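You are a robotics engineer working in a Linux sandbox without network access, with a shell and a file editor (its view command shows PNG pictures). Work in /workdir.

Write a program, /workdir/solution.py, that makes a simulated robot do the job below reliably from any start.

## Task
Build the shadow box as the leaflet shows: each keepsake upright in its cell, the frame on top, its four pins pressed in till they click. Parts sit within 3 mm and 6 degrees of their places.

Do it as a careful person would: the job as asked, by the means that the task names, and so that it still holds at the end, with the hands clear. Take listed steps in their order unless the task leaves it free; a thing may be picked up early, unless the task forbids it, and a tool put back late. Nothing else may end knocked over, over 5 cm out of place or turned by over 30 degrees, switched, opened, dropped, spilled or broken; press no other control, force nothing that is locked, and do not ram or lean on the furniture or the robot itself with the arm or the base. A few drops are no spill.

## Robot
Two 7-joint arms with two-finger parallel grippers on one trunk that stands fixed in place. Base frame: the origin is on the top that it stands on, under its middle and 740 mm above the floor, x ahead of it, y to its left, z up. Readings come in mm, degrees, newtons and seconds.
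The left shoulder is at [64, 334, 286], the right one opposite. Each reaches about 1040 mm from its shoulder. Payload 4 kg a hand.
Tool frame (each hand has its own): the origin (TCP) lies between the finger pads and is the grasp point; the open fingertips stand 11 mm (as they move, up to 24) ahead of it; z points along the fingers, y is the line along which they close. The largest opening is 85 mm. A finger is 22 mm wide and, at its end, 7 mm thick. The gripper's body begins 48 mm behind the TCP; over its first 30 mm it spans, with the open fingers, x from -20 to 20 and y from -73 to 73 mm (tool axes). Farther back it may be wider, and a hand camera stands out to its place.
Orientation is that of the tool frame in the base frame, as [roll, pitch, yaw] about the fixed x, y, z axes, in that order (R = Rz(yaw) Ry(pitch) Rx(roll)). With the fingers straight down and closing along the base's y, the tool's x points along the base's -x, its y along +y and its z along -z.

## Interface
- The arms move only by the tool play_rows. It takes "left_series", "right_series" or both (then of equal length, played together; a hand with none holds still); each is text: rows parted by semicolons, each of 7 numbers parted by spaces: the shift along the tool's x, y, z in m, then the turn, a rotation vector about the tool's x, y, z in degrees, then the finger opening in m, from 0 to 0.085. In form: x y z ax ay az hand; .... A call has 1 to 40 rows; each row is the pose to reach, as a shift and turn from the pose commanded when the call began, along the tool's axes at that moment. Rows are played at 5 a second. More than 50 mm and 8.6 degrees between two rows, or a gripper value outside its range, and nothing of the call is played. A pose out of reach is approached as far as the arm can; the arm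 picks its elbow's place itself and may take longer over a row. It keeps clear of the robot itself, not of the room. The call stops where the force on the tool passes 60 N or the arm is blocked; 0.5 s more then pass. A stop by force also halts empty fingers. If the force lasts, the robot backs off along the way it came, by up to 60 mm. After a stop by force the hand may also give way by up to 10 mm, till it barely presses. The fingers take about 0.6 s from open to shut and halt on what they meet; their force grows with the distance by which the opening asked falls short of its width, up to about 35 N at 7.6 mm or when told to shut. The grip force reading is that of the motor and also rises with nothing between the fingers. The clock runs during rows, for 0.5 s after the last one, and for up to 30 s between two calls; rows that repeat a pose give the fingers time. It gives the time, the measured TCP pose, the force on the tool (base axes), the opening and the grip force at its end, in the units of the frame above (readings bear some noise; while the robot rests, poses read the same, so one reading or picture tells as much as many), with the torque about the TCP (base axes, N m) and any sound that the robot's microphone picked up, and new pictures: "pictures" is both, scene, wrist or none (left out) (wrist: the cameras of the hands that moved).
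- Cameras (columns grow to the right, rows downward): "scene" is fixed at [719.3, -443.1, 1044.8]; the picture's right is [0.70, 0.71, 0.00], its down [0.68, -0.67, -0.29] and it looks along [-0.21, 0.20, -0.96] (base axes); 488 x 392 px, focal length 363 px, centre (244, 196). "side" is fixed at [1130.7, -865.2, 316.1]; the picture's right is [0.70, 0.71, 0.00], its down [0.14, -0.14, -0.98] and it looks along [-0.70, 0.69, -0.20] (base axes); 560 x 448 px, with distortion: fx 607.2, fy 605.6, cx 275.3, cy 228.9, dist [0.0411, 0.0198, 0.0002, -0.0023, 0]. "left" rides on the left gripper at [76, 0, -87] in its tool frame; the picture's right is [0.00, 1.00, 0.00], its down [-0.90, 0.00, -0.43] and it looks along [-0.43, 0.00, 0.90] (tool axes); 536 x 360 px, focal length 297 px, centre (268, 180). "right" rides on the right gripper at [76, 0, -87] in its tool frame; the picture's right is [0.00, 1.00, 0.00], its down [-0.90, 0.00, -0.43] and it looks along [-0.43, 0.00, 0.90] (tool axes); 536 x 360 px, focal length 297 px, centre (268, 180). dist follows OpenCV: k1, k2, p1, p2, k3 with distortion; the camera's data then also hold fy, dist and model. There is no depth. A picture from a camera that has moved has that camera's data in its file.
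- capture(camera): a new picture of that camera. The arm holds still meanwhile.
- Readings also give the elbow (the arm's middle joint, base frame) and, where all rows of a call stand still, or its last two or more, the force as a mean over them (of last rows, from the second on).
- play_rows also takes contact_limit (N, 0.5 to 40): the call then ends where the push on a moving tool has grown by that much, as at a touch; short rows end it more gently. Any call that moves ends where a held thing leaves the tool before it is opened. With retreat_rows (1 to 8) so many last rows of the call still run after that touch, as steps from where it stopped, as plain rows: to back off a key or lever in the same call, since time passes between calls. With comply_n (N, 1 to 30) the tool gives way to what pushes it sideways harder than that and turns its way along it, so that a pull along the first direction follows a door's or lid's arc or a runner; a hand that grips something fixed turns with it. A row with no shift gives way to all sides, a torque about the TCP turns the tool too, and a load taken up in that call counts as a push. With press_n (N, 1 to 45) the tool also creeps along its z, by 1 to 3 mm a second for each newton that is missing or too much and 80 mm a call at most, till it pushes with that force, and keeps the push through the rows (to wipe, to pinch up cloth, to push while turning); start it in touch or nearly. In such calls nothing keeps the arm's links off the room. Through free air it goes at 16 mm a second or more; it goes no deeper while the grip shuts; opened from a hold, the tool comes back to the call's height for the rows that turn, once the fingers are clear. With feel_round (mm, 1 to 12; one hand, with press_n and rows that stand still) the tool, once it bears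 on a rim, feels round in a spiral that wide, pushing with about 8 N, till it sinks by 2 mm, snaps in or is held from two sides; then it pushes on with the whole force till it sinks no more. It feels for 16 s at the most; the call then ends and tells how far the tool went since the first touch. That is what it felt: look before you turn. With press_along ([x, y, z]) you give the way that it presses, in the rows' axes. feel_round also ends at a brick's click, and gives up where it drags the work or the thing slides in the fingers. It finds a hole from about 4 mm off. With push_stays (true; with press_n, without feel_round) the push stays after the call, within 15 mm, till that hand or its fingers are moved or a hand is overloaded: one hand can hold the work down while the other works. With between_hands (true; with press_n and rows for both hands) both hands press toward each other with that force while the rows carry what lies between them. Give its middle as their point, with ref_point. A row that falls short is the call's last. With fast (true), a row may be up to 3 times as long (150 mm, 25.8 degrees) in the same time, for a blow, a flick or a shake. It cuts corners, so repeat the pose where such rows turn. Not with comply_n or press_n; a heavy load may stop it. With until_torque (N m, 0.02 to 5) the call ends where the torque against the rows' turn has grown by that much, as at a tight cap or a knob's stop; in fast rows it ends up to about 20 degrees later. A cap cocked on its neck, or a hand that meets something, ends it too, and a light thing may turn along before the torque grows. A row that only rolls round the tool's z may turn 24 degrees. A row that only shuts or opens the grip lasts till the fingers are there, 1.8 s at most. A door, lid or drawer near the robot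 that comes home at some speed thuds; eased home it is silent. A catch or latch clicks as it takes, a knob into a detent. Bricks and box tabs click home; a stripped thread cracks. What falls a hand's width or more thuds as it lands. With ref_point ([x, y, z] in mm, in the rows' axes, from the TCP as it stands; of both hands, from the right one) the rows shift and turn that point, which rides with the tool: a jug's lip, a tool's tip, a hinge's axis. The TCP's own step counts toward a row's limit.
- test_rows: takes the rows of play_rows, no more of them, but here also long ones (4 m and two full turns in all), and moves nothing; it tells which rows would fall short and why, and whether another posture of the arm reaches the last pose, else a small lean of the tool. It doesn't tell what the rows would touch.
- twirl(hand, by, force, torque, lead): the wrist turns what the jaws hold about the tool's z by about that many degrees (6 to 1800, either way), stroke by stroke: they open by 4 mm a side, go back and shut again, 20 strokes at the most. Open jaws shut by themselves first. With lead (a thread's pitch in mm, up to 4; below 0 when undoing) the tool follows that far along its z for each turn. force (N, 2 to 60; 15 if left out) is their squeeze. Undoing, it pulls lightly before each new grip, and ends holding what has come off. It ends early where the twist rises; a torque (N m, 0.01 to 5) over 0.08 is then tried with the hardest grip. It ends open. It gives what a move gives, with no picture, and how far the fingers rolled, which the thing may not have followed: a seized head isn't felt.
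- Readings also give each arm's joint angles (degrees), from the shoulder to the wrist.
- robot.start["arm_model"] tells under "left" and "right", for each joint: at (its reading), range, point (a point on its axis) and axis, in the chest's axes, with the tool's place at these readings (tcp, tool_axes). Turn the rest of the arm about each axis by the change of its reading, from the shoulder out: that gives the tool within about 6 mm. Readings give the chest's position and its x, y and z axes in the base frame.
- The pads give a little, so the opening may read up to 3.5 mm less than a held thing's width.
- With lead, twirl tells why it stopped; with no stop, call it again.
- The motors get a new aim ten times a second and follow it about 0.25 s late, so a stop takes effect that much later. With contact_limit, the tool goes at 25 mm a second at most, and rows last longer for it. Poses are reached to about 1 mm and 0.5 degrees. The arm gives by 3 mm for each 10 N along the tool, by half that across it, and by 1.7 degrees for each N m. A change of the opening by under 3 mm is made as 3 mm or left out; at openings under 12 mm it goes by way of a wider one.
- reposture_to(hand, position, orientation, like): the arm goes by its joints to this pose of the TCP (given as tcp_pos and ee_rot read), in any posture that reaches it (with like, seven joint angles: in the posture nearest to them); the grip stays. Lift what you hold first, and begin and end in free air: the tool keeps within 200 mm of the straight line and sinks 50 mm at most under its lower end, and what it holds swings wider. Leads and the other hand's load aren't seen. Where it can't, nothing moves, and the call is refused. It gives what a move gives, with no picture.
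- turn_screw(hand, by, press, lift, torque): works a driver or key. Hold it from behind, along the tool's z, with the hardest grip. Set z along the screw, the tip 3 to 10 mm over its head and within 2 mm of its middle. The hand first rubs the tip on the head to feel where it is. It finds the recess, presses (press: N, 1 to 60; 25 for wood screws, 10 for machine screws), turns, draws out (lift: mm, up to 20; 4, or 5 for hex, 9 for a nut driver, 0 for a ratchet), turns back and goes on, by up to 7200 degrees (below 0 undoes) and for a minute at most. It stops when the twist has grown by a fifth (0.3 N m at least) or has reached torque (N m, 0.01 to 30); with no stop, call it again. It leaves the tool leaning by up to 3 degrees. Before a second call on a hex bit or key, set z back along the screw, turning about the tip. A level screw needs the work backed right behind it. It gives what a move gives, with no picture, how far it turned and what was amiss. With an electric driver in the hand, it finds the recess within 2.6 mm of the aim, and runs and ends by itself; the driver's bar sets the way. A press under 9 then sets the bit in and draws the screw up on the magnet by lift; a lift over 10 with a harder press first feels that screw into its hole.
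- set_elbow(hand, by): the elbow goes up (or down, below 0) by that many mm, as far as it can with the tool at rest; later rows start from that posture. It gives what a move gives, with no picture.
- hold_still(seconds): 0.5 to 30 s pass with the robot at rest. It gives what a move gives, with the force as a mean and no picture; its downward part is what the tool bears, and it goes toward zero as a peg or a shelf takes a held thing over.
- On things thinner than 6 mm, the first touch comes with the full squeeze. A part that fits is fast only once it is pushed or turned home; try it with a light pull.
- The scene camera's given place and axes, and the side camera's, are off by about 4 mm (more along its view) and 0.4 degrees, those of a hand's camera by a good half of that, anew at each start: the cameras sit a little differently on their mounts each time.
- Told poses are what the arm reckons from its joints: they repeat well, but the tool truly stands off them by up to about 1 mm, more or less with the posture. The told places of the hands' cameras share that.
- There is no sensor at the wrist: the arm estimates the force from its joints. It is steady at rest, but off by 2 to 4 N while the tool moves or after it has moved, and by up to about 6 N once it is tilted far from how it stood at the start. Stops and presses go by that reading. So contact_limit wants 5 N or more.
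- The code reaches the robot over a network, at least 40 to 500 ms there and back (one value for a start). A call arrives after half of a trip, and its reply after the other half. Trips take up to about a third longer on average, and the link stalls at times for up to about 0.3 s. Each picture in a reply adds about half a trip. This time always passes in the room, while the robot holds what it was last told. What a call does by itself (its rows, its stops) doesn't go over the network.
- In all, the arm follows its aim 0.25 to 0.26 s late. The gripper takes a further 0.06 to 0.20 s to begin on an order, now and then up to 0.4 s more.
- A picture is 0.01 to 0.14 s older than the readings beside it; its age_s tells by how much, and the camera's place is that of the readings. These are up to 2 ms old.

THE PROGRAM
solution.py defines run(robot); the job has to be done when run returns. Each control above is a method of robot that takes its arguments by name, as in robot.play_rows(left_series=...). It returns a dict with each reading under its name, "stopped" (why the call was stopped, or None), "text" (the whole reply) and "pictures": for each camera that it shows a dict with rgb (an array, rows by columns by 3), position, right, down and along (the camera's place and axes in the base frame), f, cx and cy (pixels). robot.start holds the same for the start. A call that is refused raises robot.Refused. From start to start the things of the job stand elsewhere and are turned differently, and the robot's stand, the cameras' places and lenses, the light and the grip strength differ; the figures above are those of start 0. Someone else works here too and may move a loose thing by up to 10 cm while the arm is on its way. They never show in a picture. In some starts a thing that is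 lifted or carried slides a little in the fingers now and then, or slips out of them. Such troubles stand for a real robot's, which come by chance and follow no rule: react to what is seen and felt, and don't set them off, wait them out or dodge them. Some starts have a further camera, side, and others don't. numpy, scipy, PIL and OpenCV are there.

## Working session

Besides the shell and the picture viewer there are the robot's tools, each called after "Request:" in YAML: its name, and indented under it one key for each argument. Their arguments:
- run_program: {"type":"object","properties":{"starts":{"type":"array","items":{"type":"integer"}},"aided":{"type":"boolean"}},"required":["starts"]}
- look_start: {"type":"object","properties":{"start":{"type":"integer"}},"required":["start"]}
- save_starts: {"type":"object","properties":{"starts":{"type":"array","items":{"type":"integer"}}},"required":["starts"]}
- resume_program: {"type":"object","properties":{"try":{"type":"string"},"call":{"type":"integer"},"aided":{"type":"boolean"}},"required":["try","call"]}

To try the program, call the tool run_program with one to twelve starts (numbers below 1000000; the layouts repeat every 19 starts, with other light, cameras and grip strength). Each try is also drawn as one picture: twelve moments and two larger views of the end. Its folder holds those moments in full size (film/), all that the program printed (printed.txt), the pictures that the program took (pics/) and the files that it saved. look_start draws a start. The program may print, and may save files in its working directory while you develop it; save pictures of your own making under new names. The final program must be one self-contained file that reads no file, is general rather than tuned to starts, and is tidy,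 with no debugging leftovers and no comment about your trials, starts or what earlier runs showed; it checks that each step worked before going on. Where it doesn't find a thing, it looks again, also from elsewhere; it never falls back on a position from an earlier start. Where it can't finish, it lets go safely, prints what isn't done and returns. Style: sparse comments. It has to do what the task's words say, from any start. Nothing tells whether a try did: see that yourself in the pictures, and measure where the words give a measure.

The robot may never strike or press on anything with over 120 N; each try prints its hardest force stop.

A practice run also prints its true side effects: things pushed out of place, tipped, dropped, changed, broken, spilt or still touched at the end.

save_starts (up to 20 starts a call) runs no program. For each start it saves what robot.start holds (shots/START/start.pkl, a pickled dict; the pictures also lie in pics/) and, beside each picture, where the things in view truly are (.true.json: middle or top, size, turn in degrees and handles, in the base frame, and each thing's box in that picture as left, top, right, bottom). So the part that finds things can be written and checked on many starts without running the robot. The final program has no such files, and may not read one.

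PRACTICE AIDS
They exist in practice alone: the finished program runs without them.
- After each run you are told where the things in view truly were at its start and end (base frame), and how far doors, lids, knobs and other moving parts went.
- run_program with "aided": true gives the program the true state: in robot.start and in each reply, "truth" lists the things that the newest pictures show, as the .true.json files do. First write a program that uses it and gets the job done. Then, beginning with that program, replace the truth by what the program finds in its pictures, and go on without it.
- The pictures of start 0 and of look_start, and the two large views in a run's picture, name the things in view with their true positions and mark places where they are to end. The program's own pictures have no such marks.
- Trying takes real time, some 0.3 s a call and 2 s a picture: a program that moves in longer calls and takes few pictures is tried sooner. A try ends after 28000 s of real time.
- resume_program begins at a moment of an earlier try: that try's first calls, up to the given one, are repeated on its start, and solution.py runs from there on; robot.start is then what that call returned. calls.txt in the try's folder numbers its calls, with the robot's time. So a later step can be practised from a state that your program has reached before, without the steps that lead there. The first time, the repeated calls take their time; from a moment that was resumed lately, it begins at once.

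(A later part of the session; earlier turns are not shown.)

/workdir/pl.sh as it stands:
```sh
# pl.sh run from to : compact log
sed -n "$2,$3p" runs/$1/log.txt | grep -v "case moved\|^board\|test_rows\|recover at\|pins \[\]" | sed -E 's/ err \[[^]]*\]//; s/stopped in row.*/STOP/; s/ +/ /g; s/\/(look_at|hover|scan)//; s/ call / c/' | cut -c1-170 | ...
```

Request:
resume_program:
  try: "065_start73"
  call: 225

```text
start 73: the program ran to its end; ended at 619 s after 96 calls; force stops 0; side effects: none; picture: runs/084_start73/film.png
truly, at the start (base frame, mm): keepsake case middle [563.0, -182.0, 18.0], turned -2.0 degrees; lighthouse tile middle [298.0, -205.0, 19.0], turned -3.0 degrees; star tile middle [402.0, -76.0, 19.0], turned 19.0 degrees; boat tile middle [192.0, -304.0, 18.0], turned -64.0 degrees; compass tile middle [266.0, -115.0, 17.0], turned -31.0 degrees; heart tile middle [383.0, -282.0, 18.0], turned 2.0 degrees; bottle tile middle [310.0, 5.0, 10.0], turned -103.0 degrees; house tile middle [310.0, -307.0, 18.0], turned 93.0 degrees; photo tile middle [407.0, -205.0, 17.0], turned -176.0 degrees; spool tile middle [213.0, -205.0, 20.0], turned 0.0 degrees; long divider middle [792.0, -318.0, 17.0], turned 0.0 degrees; short divider middle [792.0, -252.0, 17.0], turned 0.0 degrees; long divider middle [792.0, -285.0, 17.0], turned 0.0 degrees; short divider middle [792.0, -219.0, 17.0], turned 0.0 degrees; glazed frame middle [793.0, -108.0, 20.0], turned 0.0 degrees; corner pin middle [168.0, -72.0, 9.0], turned 176.0 degrees
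truly, at the end (base frame, mm): keepsake case middle [566.0, -187.0, 18.0], turned -3.0 degrees; lighthouse tile middle [511.0, -134.0, 17.0], turned -3.0 degrees; star tile middle [568.0, -136.0, 15.0], turned -2.0 degrees; boat tile middle [198.0, -303.0, 18.0], turned -65.0 degrees; compass tile middle [275.0, -114.0, 17.0], turned -31.0 degrees; heart tile middle [387.0, -283.0, 18.0], turned 1.0 degrees; bottle tile middle [310.0, 9.0, 10.0], turned -99.0 degrees; house tile middle [316.0, -307.0, 18.0], turned 92.0 degrees; photo tile middle [412.0, -206.0, 17.0], turned -177.0 degrees; spool tile middle [221.0, -204.0, 20.0], turned -1.0 degrees; long divider middle [565.0, -212.0, 19.0], turned -3.0 degrees; short divider middle [596.0, -188.0, 19.0], turned 87.0 degrees; long divider middle [568.0, -162.0, 19.0], turned -3.0 degrees; short divider middle [537.0, -186.0, 19.0], turned 87.0 degrees; glazed frame middle [793.0, -109.0, 20.0], turned 0.0 degrees; corner pin middle [161.0, -82.0, 6.0], turned -123.0 degrees
The shadow box is built.
```

```bash
cd /workdir
./pl.sh 084_start73 1 200 | cut -c1-140
```

```text
STEP the star 436.10
 located None 0
 #0 look_at_case r c227 located [ 403.1 -110.9 9.1 95.9 0.2] 0.02
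 #1 locate r c231 located [403.2 -76.8 8.8 19.1 1. ] 0.68
 #2 work_loose r c234 #3 see_tile r c237 seen [402.6 -76.5 12.2 18.8 7.7] 0.90
 pull 14.5 at [405.2 -81.4 28.2] F [-13.3 0.1 8. ] w 54.00 
 pull 28.1 at [405.6 -81.1 27.5] F [-28.7 -0.1 13.8] w 54.00 
 pull 17.0 at [412.2 -83.1 27.6] F [-15.1 -3.2 10.5] w 54.00 
 #4 see_tile r c255 seen [408.4 -73.8 14.7 23. 13.6] 0.76
 pull 14.0 at [411. -79.6 27.9] F [-14.5 -3.3 5.3] w 54.00 
 pull 26.3 at [411.9 -77.7 27.2] F [-26.5 -0.1 11.1] w 54.00 
 pull 17.0 at [417.5 -81.2 27.3] F [-16. -3.6 9.8] w 54.40 
 #5 see_tile r c267 seen [412.2 -73.9 13.3 29.1 13.6] 0.76
 pull 15.4 at [415.9 -79. 28.6] F [-14.5 -1.7 10.7] w 54.00 
 pull 27.8 at [416.7 -77.7 27.8] F [-27.6 -1.6 11.1] w 54.00 
 pull 21.2 at [420.6 -79.1 27.2] F [-19. -1.1 11.3] w 56.00 
 #6 see_tile r c279 seen [424.6 -81.7 10.5 38. 2.4] 0.81
 pull 3.9 at [437.3 -86.6 29.1] F [-2.8 -0.1 3.9] w 52.80 
 laid at [ 367.2 -143. 29.6] F [-0.7 -0.5 3.9] w 52.80 
 located None 0
 #7 look_at_case r c297 located [ 387.9 -287.7 9.1 -89.5 0.3] 0.02
 #8 locate r c300 located [ 365.6 -137. 8.1 37.7 0.2] 0.80
 plan right 1.02 0.00 28.50
 #9 see_tile r c303 seen [ 365.3 -137.3 9.8 37.7 0.3] 0.86
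 gripped at [ 362.8 -134.7 40.1] F [-0.2 0.1 1.4] w 28.40 
 #10 set_tile r c312 in hand [ 0.74 0.43 0.37 0.15 -0.5 0.23] 1.00 41.00 28.40
 entered at [ 568.4 -133.4 57.8] F [ 0.2 -1.3 0. ] w 28.40 
 down 10, short by 0.2 at [ 568.6 -133.3 50. ] F [-0.1 -0.7 1.7] w 28.40 
 #11 inspect r c319 rests [0. 0. 0. 0. 0. 0.] 0.89
 cp 0 c319
```

```bash
cd /workdir; ls; ls src; wc -l src/*.py; cat build.py; ls -d runs/* 2>/dev/null | tail -20
```

```text
__pycache__
base.py
build.py
dev.py
e1.py
e10.py
e11.py
e12.py
e13.py
e14.py
e15.py
e16.py
e17.py
e18.py
e19.py
e2.py
e20.py
e21.py
e22.py
e23.py
e3.py
e4.py
e5.py
e6.py
e7.py
e8.py
e9.py
ed.py
exp.py
exp_t.py
inhand.py
kin.py
lf.py
lg.py
lib.py
log.txt
mont.py
ortho.py
pics
pl.sh
rs.py
runs
shots
solution.py
src
src_ctx10
src_ctx3
src_ctx4
src_ctx5
src_ctx6
src_ctx7
src_ctx8
src_ctx9
start0
t1.py
t10.py
t11.py
t12.py
t13.py
t14.py
t15.py
t16.py
t17.py
t18.py
t19.py
t2.py
t20.py
t21.py
t22.py
t23.py
t24.py
t25.py
t26.py
t27.py
t28.py
t29.py
t3.py
t4.py
t5.py
t6.py
t7.py
t8.py
t9.py
trace.txt
tt.py
v
a_geometry.py
b_arm.py
c_vision.py
d_parts.py
e_bench.py
f_job.py
  122 src/a_geometry.py
  234 src/b_arm.py
  263 src/c_vision.py
  414 src/d_parts.py
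  321 src/e_bench.py
  607 src/f_job.py
 1961 total
import sys,glob,re
src=''.join(open(p).read() for p in sorted(glob.glob('/workdir/src/*.py')))
if len(sys.argv)==1:
    src=''.join(l for l in src.splitlines(True) if not re.match(r'\s*(log|st|checkpoint)\(',l))
open('/workdir/solution.py','w').write(src+''.join(open(p).read() for p in sys.argv[1:]))
import runpy; runpy.run_path('/workdir/solution.py')
runs/065_start83
runs/066_start81
runs/067_start82
runs/068_start81
runs/069_start81
runs/070_start82
runs/071_start73
runs/072_start73
runs/073_start73
runs/074_start73
runs/075_start73
runs/076_start73
runs/077_start73
runs/078_start73
runs/079_start73
runs/080_start73
runs/081_start73
runs/082_start73
runs/083_start73
runs/084_start73
```

```bash
cd /workdir; cat src/f_job.py
```

```text
# ---------------------------------------------------------------- the job

class Job(Bench):

    def __init__(self, robot):
        super().__init__(robot)
        self.rack, self.lengthwise = None, -0.5
        self.pressed = self.laid = 0

    def steps(self):
        return [("finding the case", self.begin),
                ("setting up the left camera", partial(self.calibrate, self.left)),
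                ("setting up the right camera", partial(self.calibrate, self.right)),
                ("finding the kit", self.survey),
                *(("a long divider", partial(self.fit_divider, LONG, shift(0, y))) for y in (GROOVE_Y, -GROOVE_Y)),
                *(("a short divider", partial(self.fit_divider, SHORT, shift(x) @ turn(z=90))) for x in (GROOVE_X, -GROOVE_X)),
                *(("the " + tile.name, partial(self.fit_tile, tile, cell)) for tile, cell in zip(TILES, CELLS)),
                ("the frame", self.fit_frame),
                *(("a pin", self.fit_pin) for _ in HOLES)]

    def begin(self):
        self.left.move(at_height(self.left.aim, 380))
        self.left.reposture(PARKED["left"])
        self.right.reposture(READY["right"])
        self.working = self.right
        self.find_case()
        self.find_board([self.views[0], self.views[1]])

    def survey(self):
        list(self.scan([k for k in range(4) if k not in self.views]))
        self.find_board([self.views[0], self.views[1]])
        racks = search(RACK, [self.views[2], self.views[3]], BENCH, RACK_TOP - 8, 2., range(-90, 90, 3))
        self.rack = np.median([T[:3, 3] for T in racks], 0)
        log('rack', self.rack)

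    # ---- dividers

    def find_divider(self, length):
        for yaw, distance in ((270, 220), (90, 220), (270, 320), (90, 320)):
            view = self.look_at(self.rack, distance, [yaw], -3, 150)
            self.mask(view, self.rack)
            found = standing_dividers(view, around(shift(*self.rack), distance / 2))
            log('dividers', [(n, info(T)) for n, T in found])
            for n, T in found:
                if n == length and not covers(Box(self.case, 99, 87), T[:3, 3]):
                    return T
        raise Setback("it is not to be seen")

    def fit_divider(self, length, slot):
        arm, part = self.right, Divider(length)
        self.use(arm)
        standing = self.find_divider(length)
        grasp = shift(length / 2 - 75, 0, -11) @ pointing(180, 20) @ shift(z=-fingertip(3))
        standing = min((standing @ turn(z=a) for a in (0, 180)), key=lambda T: self.effort(arm, T @ grasp))
        arm.travel(raised(standing @ grasp, 30), self.carry, 18)
        fit = Fit(Divider(length, 18), [arm.look()], standing, [1, 2, .1, .1, .1, 1])
        log('  seen', between(standing, fit.pose), fit.share, fit.count)
        if fit.share < 0.35:
            raise Setback("it is no longer where it was")
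        self.take(fit.pose @ grasp, 3, 15, bulky=True)
        arm.move(raised(arm.aim, 14), stride=6)
        slot = min((slot @ turn(z=a) for a in (0, 180)),
                   key=lambda S: self.effort(arm, self.case @ S @ grasp) + abs(between(standing, self.case @ S)[5]) / 180)
        held = inv(grasp)
        for attempt in range(6):
            held = self.square_up(held, pose(slot[:3, 3] * 3.16, slot[:3, :3]))
            held = self.hover(slot @ shift(-5, 7, 32), held, part)
            if self.lower_divider(self.case @ slot @ shift(self.lengthwise), held, (-1) ** attempt):
                return self.release(16)
            pitch = between(arm.aim, arm.at)[4]
            if abs(pitch) > 0.35:
                self.lengthwise = np.clip(self.lengthwise - 0.8 * np.sign(pitch), -2.5, 2.5)
            arm.move(at_height(arm.aim, self.carry), stride=4)
        raise Setback("it does not go into its grooves")

    def square_up(self, held, wall):
        """Presses the divider flat on a wall of the case, as it may have slid or turned in the fingers."""
        arm = self.working
        self.hover(wall @ shift(z=26 + 18), held)
        if arm.move(self.case @ wall @ shift(z=26 - 12) @ inv(held), stride=3, contact_limit=12):
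            raise Setback("it does not come down on the case")
        st(arm, 'on wall %.1f' % ((arm.at @ held)[2, 3] - RIM - 26))
        pressed = raised(arm.aim, -4)
        arm.play([pressed @ shift(z=18) @ turn(y=a) @ shift(z=-18) for a in (0, 2.4, 2.4, -2, -2, 1.5, 1.5, -1, -1, .5, 0, 0)])
        st(arm, 'rocked %.1f' % ((arm.at @ held)[2, 3] - RIM - 26))
        arm.play([raised(arm.at, -0.7)] * 2)
        st(arm, 'eased %.1f' % ((arm.at @ held)[2, 3] - RIM - 26))
        held = inv(arm.at) @ levelled(arm.at @ held, RIM + 26)
        arm.move(raised(arm.aim, 7), stride=4)
        return held

    def lower_divider(self, slot, held, side):
        """Rolled, one bottom edge finds both grooves and draws the loose case into line."""
        arm = self.working

        def tool(across, height, roll):
            return slot @ shift(0, side * across, height) @ turn(-side * roll) @ shift(0, -side * 1.5, 26) @ inv(held)

        arm.move(tool(-0.3, 2, 14))
        arm.through([tool(0.3, -1.5, 14), tool(3, -2.2, 14), tool(3, -2.6, 7), tool(2.6, -3.6, 0)], 0.8, 1.5)
        st(arm, 'entered')
        if arm.at[2, 3] - arm.aim[2, 3] > 1.8:
            return False
        arm.through([tool(1.9, -6, 0)], 0.8, 1.5)
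        arm.move(tool(1.9, -31.5, 0), stride=2, contact_limit=8)
        st(arm, 'down %.1f' % ((arm.at @ held)[2, 3] - WALL))
        return (arm.at @ held)[2, 3] < WALL + 1.5

    # ---- tiles

    def best_of(self, fits):
        """Score and pose of a tile's best match; it counts less if it floats, or where a close look found nothing."""
        def score(fit):
            gap = min(p[2] - self.level(p) for p in apply(fit.pose, Tile.bodies[0]))
            missed = any(apart(fit.pose, T) < 15 for T in self.false)
            return fit.score / (1 + (max(0, gap - 3) / 4) ** 2) * (0.6 if missed else 1)

        return max(((score(fit), fit.pose) for fit in fits), key=lambda match: match[0], default=(0, None))

    def locate(self, tile):
        """From the views at hand, or else in the free cells and then all over the bench."""
        slack = [5, 5, 1, 1, 1, 8]
        score, T = self.best_of(fit for view in self.views.values() for fit in tile.spot(view, BENCH, [9], 2., slack))
        log('  located', info(T) if score else None, score)
        if score > 0.4:
            return T
        self.use(self.right)
        view, fits = self.look_at_case(230), []
        for cell in CELLS[TILES.index(tile):]:
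            if tile.likest([view], tile.both_ways(self.case @ cell))[0] > 0.5 and (T := self.inspect(tile, cell)) is not None:
                return T
        for view in chain([view], self.scan((0, 2, 4, 1, 5, 3))):
            fits += tile.spot(view, BENCH, [9, 36], 2., slack)
            score, T = self.best_of(fits)
            log('  located', info(T), score)
            if score > 0.45:
                break
        if score < 0.22:
            raise Setback("it is not to be seen")
        return T

    def takes(self, tile, T):
        for arm, grasp in product((self.right, self.left), tile.grasps):
            cost = grasp.cost + 0.5 * (arm is self.left) + 0.3 * (arm is not self.working) + self.effort(arm, T @ grasp.pose)
            if cost < np.inf:
                yield cost + self.clash(T @ grasp.pose, grasp.width + 8), arm, grasp

    def setting(self, arm, grasp, cell):
        """The cost of setting a tile in the cell with this grasp, and the tool's poses for it."""
        goals = [self.case @ P @ grasp.pose for P in (entry(cell, 0, 0, 10), cell)]
        return fouling(cell, cell @ grasp.pose, grasp.width + 4) / 10 + max(self.effort(arm, T) for T in goals), goals

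    def ways_to_cell(self, tile, cell, T):
        options = []
        for cost, arm, grasp in self.takes(tile, T):
            effort, goals = self.setting(arm, grasp, cell)
            options.append((cost + effort, arm, grasp, [T @ grasp.pose] + goals))
        return options

    def afloat(self, T, view):
        """A plate that a grip has narrowed looks farther away, as if it had sunk into its ground."""
        z = min(self.level(p) for p in apply(T, Tile.bodies[0])) + 2.5
        return T if T[2, 3] > z - 1.5 else flat(*view.point_at(view.project(T[:3, 3]), z), yaw_of(T))

    def see_tile(self, tile, T):
        """The tile's pose in a fresh view from close by, where it was last seen at T."""
        view, slack, in_case = self.working.look(), [3, 3, 4, 8, 8, 6], self.level(T[:3, 3]) == self.case[2, 3]
        self.mask(view, T[:3, 3])
        self.false = [P for P in self.false if apart(P, T) > 15]
        fits = [tile.match([view], T, slack)]
        if self.best_of(fits)[0] < 0.6:
            fits += tile.spot(view, around(T, 70), [T[2, 3] - 5, T[2, 3] + 3], 1., slack)
        score, seen = self.best_of(fits)
        log('  seen', info(seen), score)
        if score > (0.25 if in_case else 0.48):
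            return tile.nearest(seen if in_case else self.afloat(seen, view), T)
        if in_case and tile.likest([view], [T])[0] > 0.6:
            return T
        self.false.append(T)
        raise Setback("it is no longer where it was")

    def take_tile(self, tile, T, ways):
        """Takes the tile by the best of the ways that there are from its pose; tells the grasp and the tool's goal."""
        for _ in range(5):
            grasp, goals = self.choose(ways(T))
            arm, over = self.working, raised(goals[0], 35)
            arm.travel(over, self.carry if apart(over, arm.aim) > 30 else 0, 70)
            before, T = T, self.see_tile(tile, T)
            change = between(before, T)
            if norm(change[:3]) < 5 and norm(change[3:]) < 5:
                play = next((play for play in (12, 8) if self.clash(T @ grasp.pose, grasp.width + play) == 0), 5)
                self.take(T @ grasp.pose, grasp.width, play, tile.squeeze)
                return grasp, goals[-1]
        raise Setback("its place cannot be made out")

    def wedged(self, T):
        """Whether the plate of a tile reaches into the far end of the bar."""
        top, x, y = self.boxes()[1]
        p = apply(inv(top) @ T, edges_of(rectangle(54, 46), 0, 4)[:, :3])
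        return T[2, 3] < 18 and np.min([x - p[:, 0], p[:, 0] - 40, y - np.abs(p[:, 1])], 0).max() > 4.5

    def plate_grasp(self, T):
        """The tool's pose round a tile's plate on the board, the jaws closing along the bar."""
        yaw = yaw_of(self.board) + wrap(yaw_of(T) - yaw_of(self.board), 90)
        return flat(*T[:2, 3], BOARD_TOP + 0.3, yaw) @ shift(0, -6) @ pointing(90) @ shift(z=-fingertip(54))

    def wriggle(self, hold):
        """The hands draw apart while the right one twists the plate to and fro. True once the pull has gone."""
        def pull():
            return (left.force - right.force) @ along / 2

        left, right, along = self.left, self.right, self.board[:3, 0]
        pivot = shift(*(right.at[:3, 3] + self.board[:3, :3] @ (-14, 24, 0)))
        for gap, twists in ((18, ()), (36, ()), (36, (-8, -16, -22, -16, -8, 0, 8, 16, 8, 0))):
            if gap == 18:
                start = raised(right.aim, -2)
            drawn = shift(*along * gap / 2)
            way = [drawn @ pivot @ turn(z=a) @ inv(pivot) @ start for a in twists] or right.line(drawn @ start, stride=2)
            if not self.play_both(left.line(inv(drawn) @ hold, stride=2), way):
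                return False
            st(right, 'pull %.1f' % pull())
            if pull() < 5:
                return right.width > 44
        return False

    def work_loose(self, tile, T):
        """Frees a wedged tile while the left hand holds the bar, and lays it on the board."""
        left, right = self.left, self.right
        x, y, _ = self.bare_spots(next(self.scan([0])), 42)[0]
        hold = self.board @ shift(-50, 122.5, BAR_TOP - BOARD_TOP - 9) @ pointing(0, -25) @ shift(z=-fingertip(24))
        right.travel(raised(self.plate_grasp(T), 45), self.carry, 70)
        T, freed = self.see_tile(tile, T), False
        if not self.wedged(T):
            return
        aside = shift(-40, 110, 120) @ hold
        try:
            left.travel(aside, 0, 34)
            left.travel(raised(hold, 20), self.carry)
            if not (left.move(hold, stride=3, contact_limit=8) and left.grip(10) > 19):
                raise Setback("the bar cannot be held")
            for _ in range(10):
                right.travel(raised(self.plate_grasp(T), 22), 0, 64)
                right.move(self.plate_grasp(T), stride=3, contact_limit=8)
                right.grip(57)
                freed = right.grip(40) > 44 and self.wriggle(hold)
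                if freed:
                    right.rise(right.aim[2, 3] + 30, 4)
                    break
                self.play_both(left.line(hold, stride=2), right.line(right.at, stride=2))
                right.grip(64)
                right.rise(right.aim[2, 3] + 45, 4)
                right.travel(raised(self.plate_grasp(T), 45), 0, 70)
                T = self.see_tile(tile, T)
        finally:
            left.move(hold, stride=2) if left.width < 30 else None
            left.grip(34)
            left.travel(aside, self.carry, exactly=False)
            left.travel(PARKED["left"], exactly=False)
            self.views = {}
        if not freed:
            raise Setback("it is wedged in the bar")
        self.lay(shift(x, y, BOARD_TOP + 0.8) @ pointing(yaw_of(right.aim @ DOWN)) @ shift(z=-fingertip(54)))

    def bring_near(self, tile, cell, T):
        """A tile that no hand takes to its cell with ease is first laid out on the board. Tells its pose."""
        direct = min((way[0] for way in self.ways_to_cell(tile, cell, T)), default=np.inf) + len(self.failed)
        if direct < 4:
            return T
        spots = self.bare_spots(next(self.scan([0])), 42)
        easy = sorted(((grasp.cost + self.setting(arm, grasp, cell)[0], arm, grasp)
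                       for arm, grasp in product((self.right, self.left), tile.grasps)), key=lambda way: way[0])[:6]
        ends = [(min(cost + self.effort(arm, P @ grasp.pose) for cost, arm, grasp in easy), P)
                for P in (flat(x, y, z + 2.5, yaw) for (x, y, z), yaw in product(spots, range(0, 360, 30)))]

        def ways(T):
            return self.transfers(T, self.takes(tile, T), ends)

        log('  relay', direct, min((way[0] for way in ways(T)), default=np.inf), np.array(spots).round().tolist())
        if min((way[0] for way in ways(T)), default=np.inf) > direct - 1:
            return T
        grasp, goal = self.take_tile(tile, T, ways)
        self.lay(goal)
        return goal @ inv(grasp.pose)

    def set_tile(self, tile, cell, grasp):
        """One corner dips into the cell and slides into the cell's corner; the tile is levelled there and lowered."""
        def tool(place, opening=grasp.width):
            T = place @ inv(held)
            return self.case @ raised(T, fouling(cell, T, opening))
< truncated lines 292-317 >
...f.case @ cell, T), likeness)
        return T if likeness > 0.5 else None

    def fit_tile(self, tile, cell):
        def seated(T):
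            return norm(between(self.case @ cell, tile.nearest(T, self.case @ cell))) < 6

        T = self.locate(tile)
        if self.wedged(T):
            self.work_loose(tile, T)
            T = self.locate(tile)
        for _ in range(3):
            if not seated(T):
                T = self.bring_near(tile, cell, T)
                self.set_tile(tile, cell, self.take_tile(tile, T, partial(self.ways_to_cell, tile, cell))[0])
            T = self.inspect(tile, cell)
            if T is None:
                break
            if seated(T):
                return
        raise Setback("it does not lie flat in its cell")

    # ---- frame

    def find_frame(self):
        for view in self.scan((3, 2, 0, 4)):
            fit = FRAME.spot(view, BENCH, (27, 49, 15))
            log('frame', info(fit.pose), fit.score)
            if fit.score > 0.4:
                self.use(self.right)
                view = self.look_at(fit.pose[:3, 3], 265, lean=15, row=140)
                fit = FRAME.near(view, FRAME.match(view, fit.pose, [4, 4, 3, 2, 2, 3]).pose)
                log('frame', info(fit.pose), fit.score)
                if fit.score > 0.4:
                    return view, fit.pose
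        raise Setback("it is not to be seen")

    def take_frame(self):
        """Takes the frame by one rail; tells the grasp and the frame's seat in the case's axes."""
        view, T = self.find_frame()
        arm, options = self.right, []
        for grasp, a in product(FRAME.grasps, (0, 180)):
            goals = [T @ grasp.pose, self.case @ flat(0, 0, 12, a) @ grasp.pose]
            cost = grasp.cost + sum(self.effort(arm, goal) for goal in goals) + self.clash(goals[0], 27)
            options.append((cost + norm(between(*goals)[3:]) / 90, arm, grasp, goals))
        grasp, goals = self.choose(options)
        arm.travel(raised(goals[0], 25), self.carry, 85)
        close = arm.look()
        if Fit(FRAME, [close], T, [1, 1, .5, .2, .2, .5]).share < 0.5:
            raise Setback("it is no longer where it was")
        self.take(Fit(FRAME, [close, view], T, [2, 2, 1, .5, .5, 2]).pose @ grasp.pose, grasp.width, 11, bulky=True)
        return grasp, inv(self.case) @ goals[1] @ inv(grasp.pose)

    def fit_frame(self):
        """Tilted a little, one corner of the lip finds its corner of the case first."""
        grasp, seat = self.take_frame()
        arm = self.working
        rail, ahead = np.round(grasp.pose[:2, 3] / 90), np.round(grasp.pose[:2, 0])
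        held = self.hover(seat @ shift(*(35 * ahead - 24 * rail), 20), inv(grasp.pose), FRAME)
        x, y = rail + ahead
        corner = shift(86 * x, 74 * y, -15)
        stops = [self.case @ seat @ shift(x * toward, y * toward, height) @ corner @ turn(-y * tilt, x * tilt) @ inv(held @ corner)
                 for toward, height, tilt in ((-2.5, 14, 1.5), (-2.5, 6, 1.5), (-2.5, 1.2, 1.5), (1.5, 1.2, 1.5), (0.5, 0.5, 0), (0, -0.5, 0))]
        arm.through(stops[:2], 6, 2)
        arm.through(stops[2:], 0.8, 0.4)
        st(arm, 'down')
        self.release(grasp.width + 11)
        for distance, lean in ((250, 15), (290, 28), (270, 0)):
            view = self.look_at(self.case[:3, 3], distance, lean=lean, row=140)
            fit = FRAME.near(view, FRAME.spot(view, around(self.case, 240), [RIM + 12]).pose)
            heights = apply(fit.pose, lifted(HOLES, 0))[:, 2]
            log('  frame on', between(self.case, fit.pose), fit.score, heights)
            if fit.score > 0.75:
                break
        if fit.score < 0.4 or heights.max() > RIM + 13.3 or heights.min() < RIM + 9:
            raise Setback("it does not sit in the case")
        self.top, self.height, self.case = FRAME, heights.mean(), levelled(fit.pose, RIM)
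        self.carry = 120.

    # ---- pins

    def footing(self, point):
        """The height of what a pin's head lies on; beside the board it could not lie so near the edge."""
        return max(self.level(point), BOARD_TOP * covers(Box(self.board, 128, 145), point))

    def pin_views(self):
        """The glass comes last, as brass keepsakes show through it."""
        for view in self.scan((0, 1, 4, 5, 2, 3)):
            view.hide(apply(self.case, prism(rectangle(200, 176), -RIM, 25)))
            yield view
        self.use(self.right)
        yield self.look_at_case(200)

    def find_pin(self):
        """A loose pin as seen from close by, and that view."""
        views = self.pin_views()
        while True:
            while not self.loose:
                view = next(views, None)
                if view is None:
                    self.false = []
                    raise Setback("no loose pin is to be seen")
                self.loose = [fit for fit in pins_in(view, BENCH, self.footing) if all(apart(fit.pose, T) > 12 for T in self.false)]
                log('pins', [(f.stance, *f.pose[:3, 3].round().tolist(), round(heading_of(f.pose)), round(float(f.score), 2)) for f in self.loose])
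            fit = self.loose.pop(0)
            self.false.append(fit.pose)
            self.plan_pin(fit)
            close, view = self.look_at_pin(fit)
            if close:
                self.false.pop()
                return close, view

    def look_at_pin(self, fit):
        view = self.look_at(apply(fit.pose, (0, 0, 2)), 130, lean=10)
        found = pins_in(view, around(fit.pose, 30), self.footing)
        log('  close', [(f.stance, *f.pose[:3, 3].round(1).tolist(), round(heading_of(f.pose)), round(float(f.score), 2)) for f in found])
        return min((f for f in found if f.score > 0.55), key=lambda f: apart(f.pose, fit.pose), default=None), view

    def plan_pin(self, fit):
        """A grasp that brings the pin to a free hole, or one that lays it out for such a grasp."""
        T, both = fit.pose, (self.right, self.left)
        others = [Box(levelled(other.pose, other.pose[2, 3] + 12), 10, 10) for other in self.loose if apart(other.pose, T) > 8]
        holes = [self.case @ flat(*HOLES[k], 22, a) for k in range(4) if k not in self.pinned for a in range(0, 360, 10)]
        holes = [((max(P[1, 3] for P in holes) - hole[1, 3]) / 60, hole) for hole in holes]

        def takes(arms, grasps):
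            costs = [grasp.cost + 3 * self.clash(T @ grasp.pose, grasp.width + 4, others) for grasp in grasps]
            for arm in arms:
                ways = ((costs[k] + (arm is self.left) + self.effort(arm, T @ grasps[k].pose), arm, grasps[k])
                        for k in np.argsort(costs))
                yield from islice((way for way in ways if way[0] < np.inf), 60)

        if fit.stance == "standing":
            options = self.transfers(T, takes(both, grasps_round(shift(z=-1.1), (0, -10, -20, 10))), holes, self.awkward)
        elif fit.stance == "upended":
            toppling = [(cost, raised(P, 2) @ shift(z=5.5) @ turn(y=-50) @ shift(z=-5.5)) for cost, P in self.layouts()]
            options = self.transfers(T, takes(both, grasps_round(upended((0, 0, 6.5)), (20, -20))), toppling)
        else:
            yaws = [wrap(yaw_of(P) - heading_of(T), 90) for P in (self.board, self.case)]
            options = (self.transfers(T, takes(both[:1], grasps_to_insert()), holes, self.awkward)
                       + self.transfers(T, takes(both, grasps_to_shift(yaws)), self.layouts()))
        return self.choose(options)

    def awkward(self, T):
        """0 where the hand's camera faces the case's middle and the lug under the hand is well clear of the frame."""
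        facing = apply(T, (0, 0, 20)) - apply(T, (76, 0, -87))
        lug = max(self.level(p) + 8 - p[2] for p in apply(T, LUG))
        return (1 - unit(facing[:2]) @ unit((self.case - T)[:2, 3])) / 2 + max(0, lug) / 4

    def layouts(self):
        """Costs and poses of a pin laid on the board for the right hand."""
        spots = [apply(self.board, (x, y, 6.5)) for x, y in product((20, 60), (-40, 0, 40))]
        spot = max(spots, key=lambda p: min([60] + [norm(p - fit.pose[:3, 3]) for fit in self.loose]) + p[0] / 10)
        grasp = grasps_to_insert()[0].pose
        return [(4 + 6 * self.laid + self.effort(self.right, P @ grasp), P) for P in (lying(spot, a) for a in range(0, 360, 30))]

    def take_pin(self, fit, view):
        """Tells the pin's pose in the hand and where it is to go."""
        grasp, goals = self.plan_pin(fit)
        arm, pin, T = self.working, fit.part, fit.pose
        arm.travel(raised(goals[0], 30), self.carry, 60)
        close = arm.look()
        self.mask(close, T[:3, 3], behind=False)
        if close.colours(apply(T, np.vstack(pin.bodies)))[1].mean() > 0.5:
            slack = [.5, 2, 2, 5, 3, .1] if fit.stance == "lying" else [2, 2, .5, .1, .1, .1]
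            T = Fit(pin, [view, close] if view.arm is arm else [close], T, slack, (6, 3, 2, 2)).pose
            log('  two views', between(fit.pose, T), pin.overlap(close, brass_in(close), T))
            if pin.overlap(close, brass_in(close), T) < 0.4:
                raise Setback("it is no longer where it was")
        resting = lying(apply(T, (0, 0, 5.5)), heading_of(T)) if fit.stance == "lying" else at_height(T, fit.pose[2, 3])
        gripped = self.take(resting @ grasp.pose, grasp.width, 5, squeeze=grasp.width - 4, least=9)
        return inv(gripped) @ T, goals[1] @ inv(grasp.pose)

    def see_hole(self, k, view):
        hole = at_height(self.case, self.height) @ shift(*HOLES[k])
        fit = Fit(HOLE, [view], hole, [2, 2, .01, .01, .01, .01], (6, 3, 2))
        log('  hole', between(hole, fit.pose)[:2], fit.share, fit.count)
        if fit.share < 0.7 or fit.count < 6.5 or apart(fit.pose, hole) > 3:
            return False
        self.case = shift(*(fit.pose - hole)[:2, 3]) @ self.case
        return True

    def insert_pin(self, held, end):
        arm, end = self.working, inv(self.case) @ end
        k = norm(HOLES - end[:2, 3], axis=1).argmin()
        square = turn(z=-np.degrees(np.arctan2(held[1, 0], held[1, 1])))
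        held, touching = held @ square, flat(*HOLES[k], self.height - RIM + 19, yaw_of(end)) @ square
        for _ in range(3):
            held = self.hover(raised(touching, 14), held, LYING, partial(self.see_hole, k))
            if self.feel_for_hole(self.case @ touching @ inv(held), held):
                self.pinned.append(k)
                return self.release(22)
        raise Setback("it does not go into its hole")

    def feel_for_hole(self, goal, held):
        """One camera leaves the tip's distance in doubt; where the tip misses, the height of the touch settles it."""
        def sinks(T):
            arm.move(raised(T, 5), stride=4)
            arm.move(raised(T, -6), stride=1.2, contact_limit=7)
            st(arm, 'peck %.1f' % (T[2, 3] - arm.at[2, 3]))
            return arm.at[2, 3] < T[2, 3] - 4.5

        arm = self.working
        sight = apply(goal @ held, (0, 0, -19)) - apply(goal, arm.mount[:3, 3])
        x, y = unit(sight[:2])
        for along, across in ((0, 0), (0, 0), (2.2, 0), (-2.2, 0), (0, 2.2), (0, -2.2), (4.4, 0), (-4.4, 0)):
            T = shift(x * along - y * across, y * along + x * across) @ goal
            if sinks(T):
                arm.move(raised(T, -13), stride=1.5, contact_limit=12)
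                st(arm, 'in %.1f' % (T[2, 3] - arm.at[2, 3]))
                return arm.at[2, 3] < T[2, 3] - 6.5
            early = arm.at[2, 3] + 0.7 - goal[2, 3]
            if abs(early) > 6:
                raise Setback("it does not sit in the fingers as it should")
            if along == across == 0:
                goal = shift(*sight * early / sight[2]) @ goal
            arm.move(raised(arm.aim, 5), stride=3)
        return False

    def press_pin(self, k):
        """Shut fingers press the head down, harder step by step, till it clicks. They stir a pin that hangs on an edge."""
        arm = self.working
        ways = [shift(*HOLES[k], self.height - RIM + 12) @ pointing(yaw) @ shift(z=-fingertip(0)) for yaw in range(0, 360, 20)]
        home = min(ways, key=lambda T: self.effort(arm, self.case @ T) + 2 * self.awkward(self.case @ T)
                   + norm(between(arm.aim, self.case @ T)[3:]) / 200)
        arm.move(at_height(arm.aim, max(arm.aim[2, 3], 120)), 0)
        self.hover(raised(home, 36))
        home = self.case @ home
        arm.move(raised(home, 16), stride=6)
        left = 0.
        for depth in (-4, *range(-4, 33, 3)):
            drift = np.clip((arm.at - home)[:2, 3] - arm.force[:2] / 5, -2, 2)
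            goal = shift(*-drift) @ at_height(arm.aim, home[2, 3] - depth)
            stirring = [shift(x, y) @ goal for x, y in disc(3, sides=12) if left > 6]
            arm.play(arm.line(goal, stride=2) + stirring + [goal] * 2)
            left, clicked = arm.at[2, 3] - home[2, 3], "snap" in arm.reply["text"]
            st(arm, 'pressed %.1f' % left)
            if clicked or (left < 0.5 and depth > 7) or arm.force[2] > 48 or arm.reply["stopped"]:
                break
        arm.move(raised(home, 30), stride=4)
        if left < -4 and not clicked:
            self.pinned.remove(k)
            raise Setback("it is not in its hole")
        if left >= 0.5 and not clicked:
            raise Setback("it does not click")

    def fit_pin(self):
        for _ in range(4):
            if len(self.pinned) > self.pressed:
                self.press_pin(self.pinned[-1])
                self.pressed, self.laid = self.pressed + 1, 0
                return
            fit, view = self.find_pin()
            held, end = self.take_pin(fit, view)
            if tilt_of(end) < 45:
                self.insert_pin(held, end)
            else:
                self.lay(end @ inv(held))
                self.laid += 1
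                fit.stance, fit.pose = "lying", lying(apply(end, (0, 0, 5.5)), heading_of(end))
                self.loose.insert(0, fit)
        raise Setback("it cannot be brought to a hole")


def succeeds(robot, name, task):
    try:
        task()
        return True
    except (Setback, robot.Refused, ValueError, cv2.error) as setback:
        print(f"{name}: {setback}")
        log('SETBACK', name, setback, '' if isinstance(setback, Setback) else 'BUG ' + traceback.format_exc())
        return False


def work(job, steps):
    robot, failures = job.robot, 0
    while steps and failures < 6:
        log('STEP', steps[0][0], job.working.reply['time'])
        if succeeds(robot, *steps[0]):
            steps, failures, job.failed, job.planned, job.false = steps[1:], 0, [], [], []
            checkpoint(job, len(steps))
        else:
            failures += 1
            succeeds(robot, "clearing the hand", job.recover)
    succeeds(robot, "raising the hand", job.rest)
    print("Not done: " + ", ".join(name for name, _ in steps) if steps else "The shadow box is built.")


def run(robot):
    job = Job(robot)
    work(job, job.steps())
```

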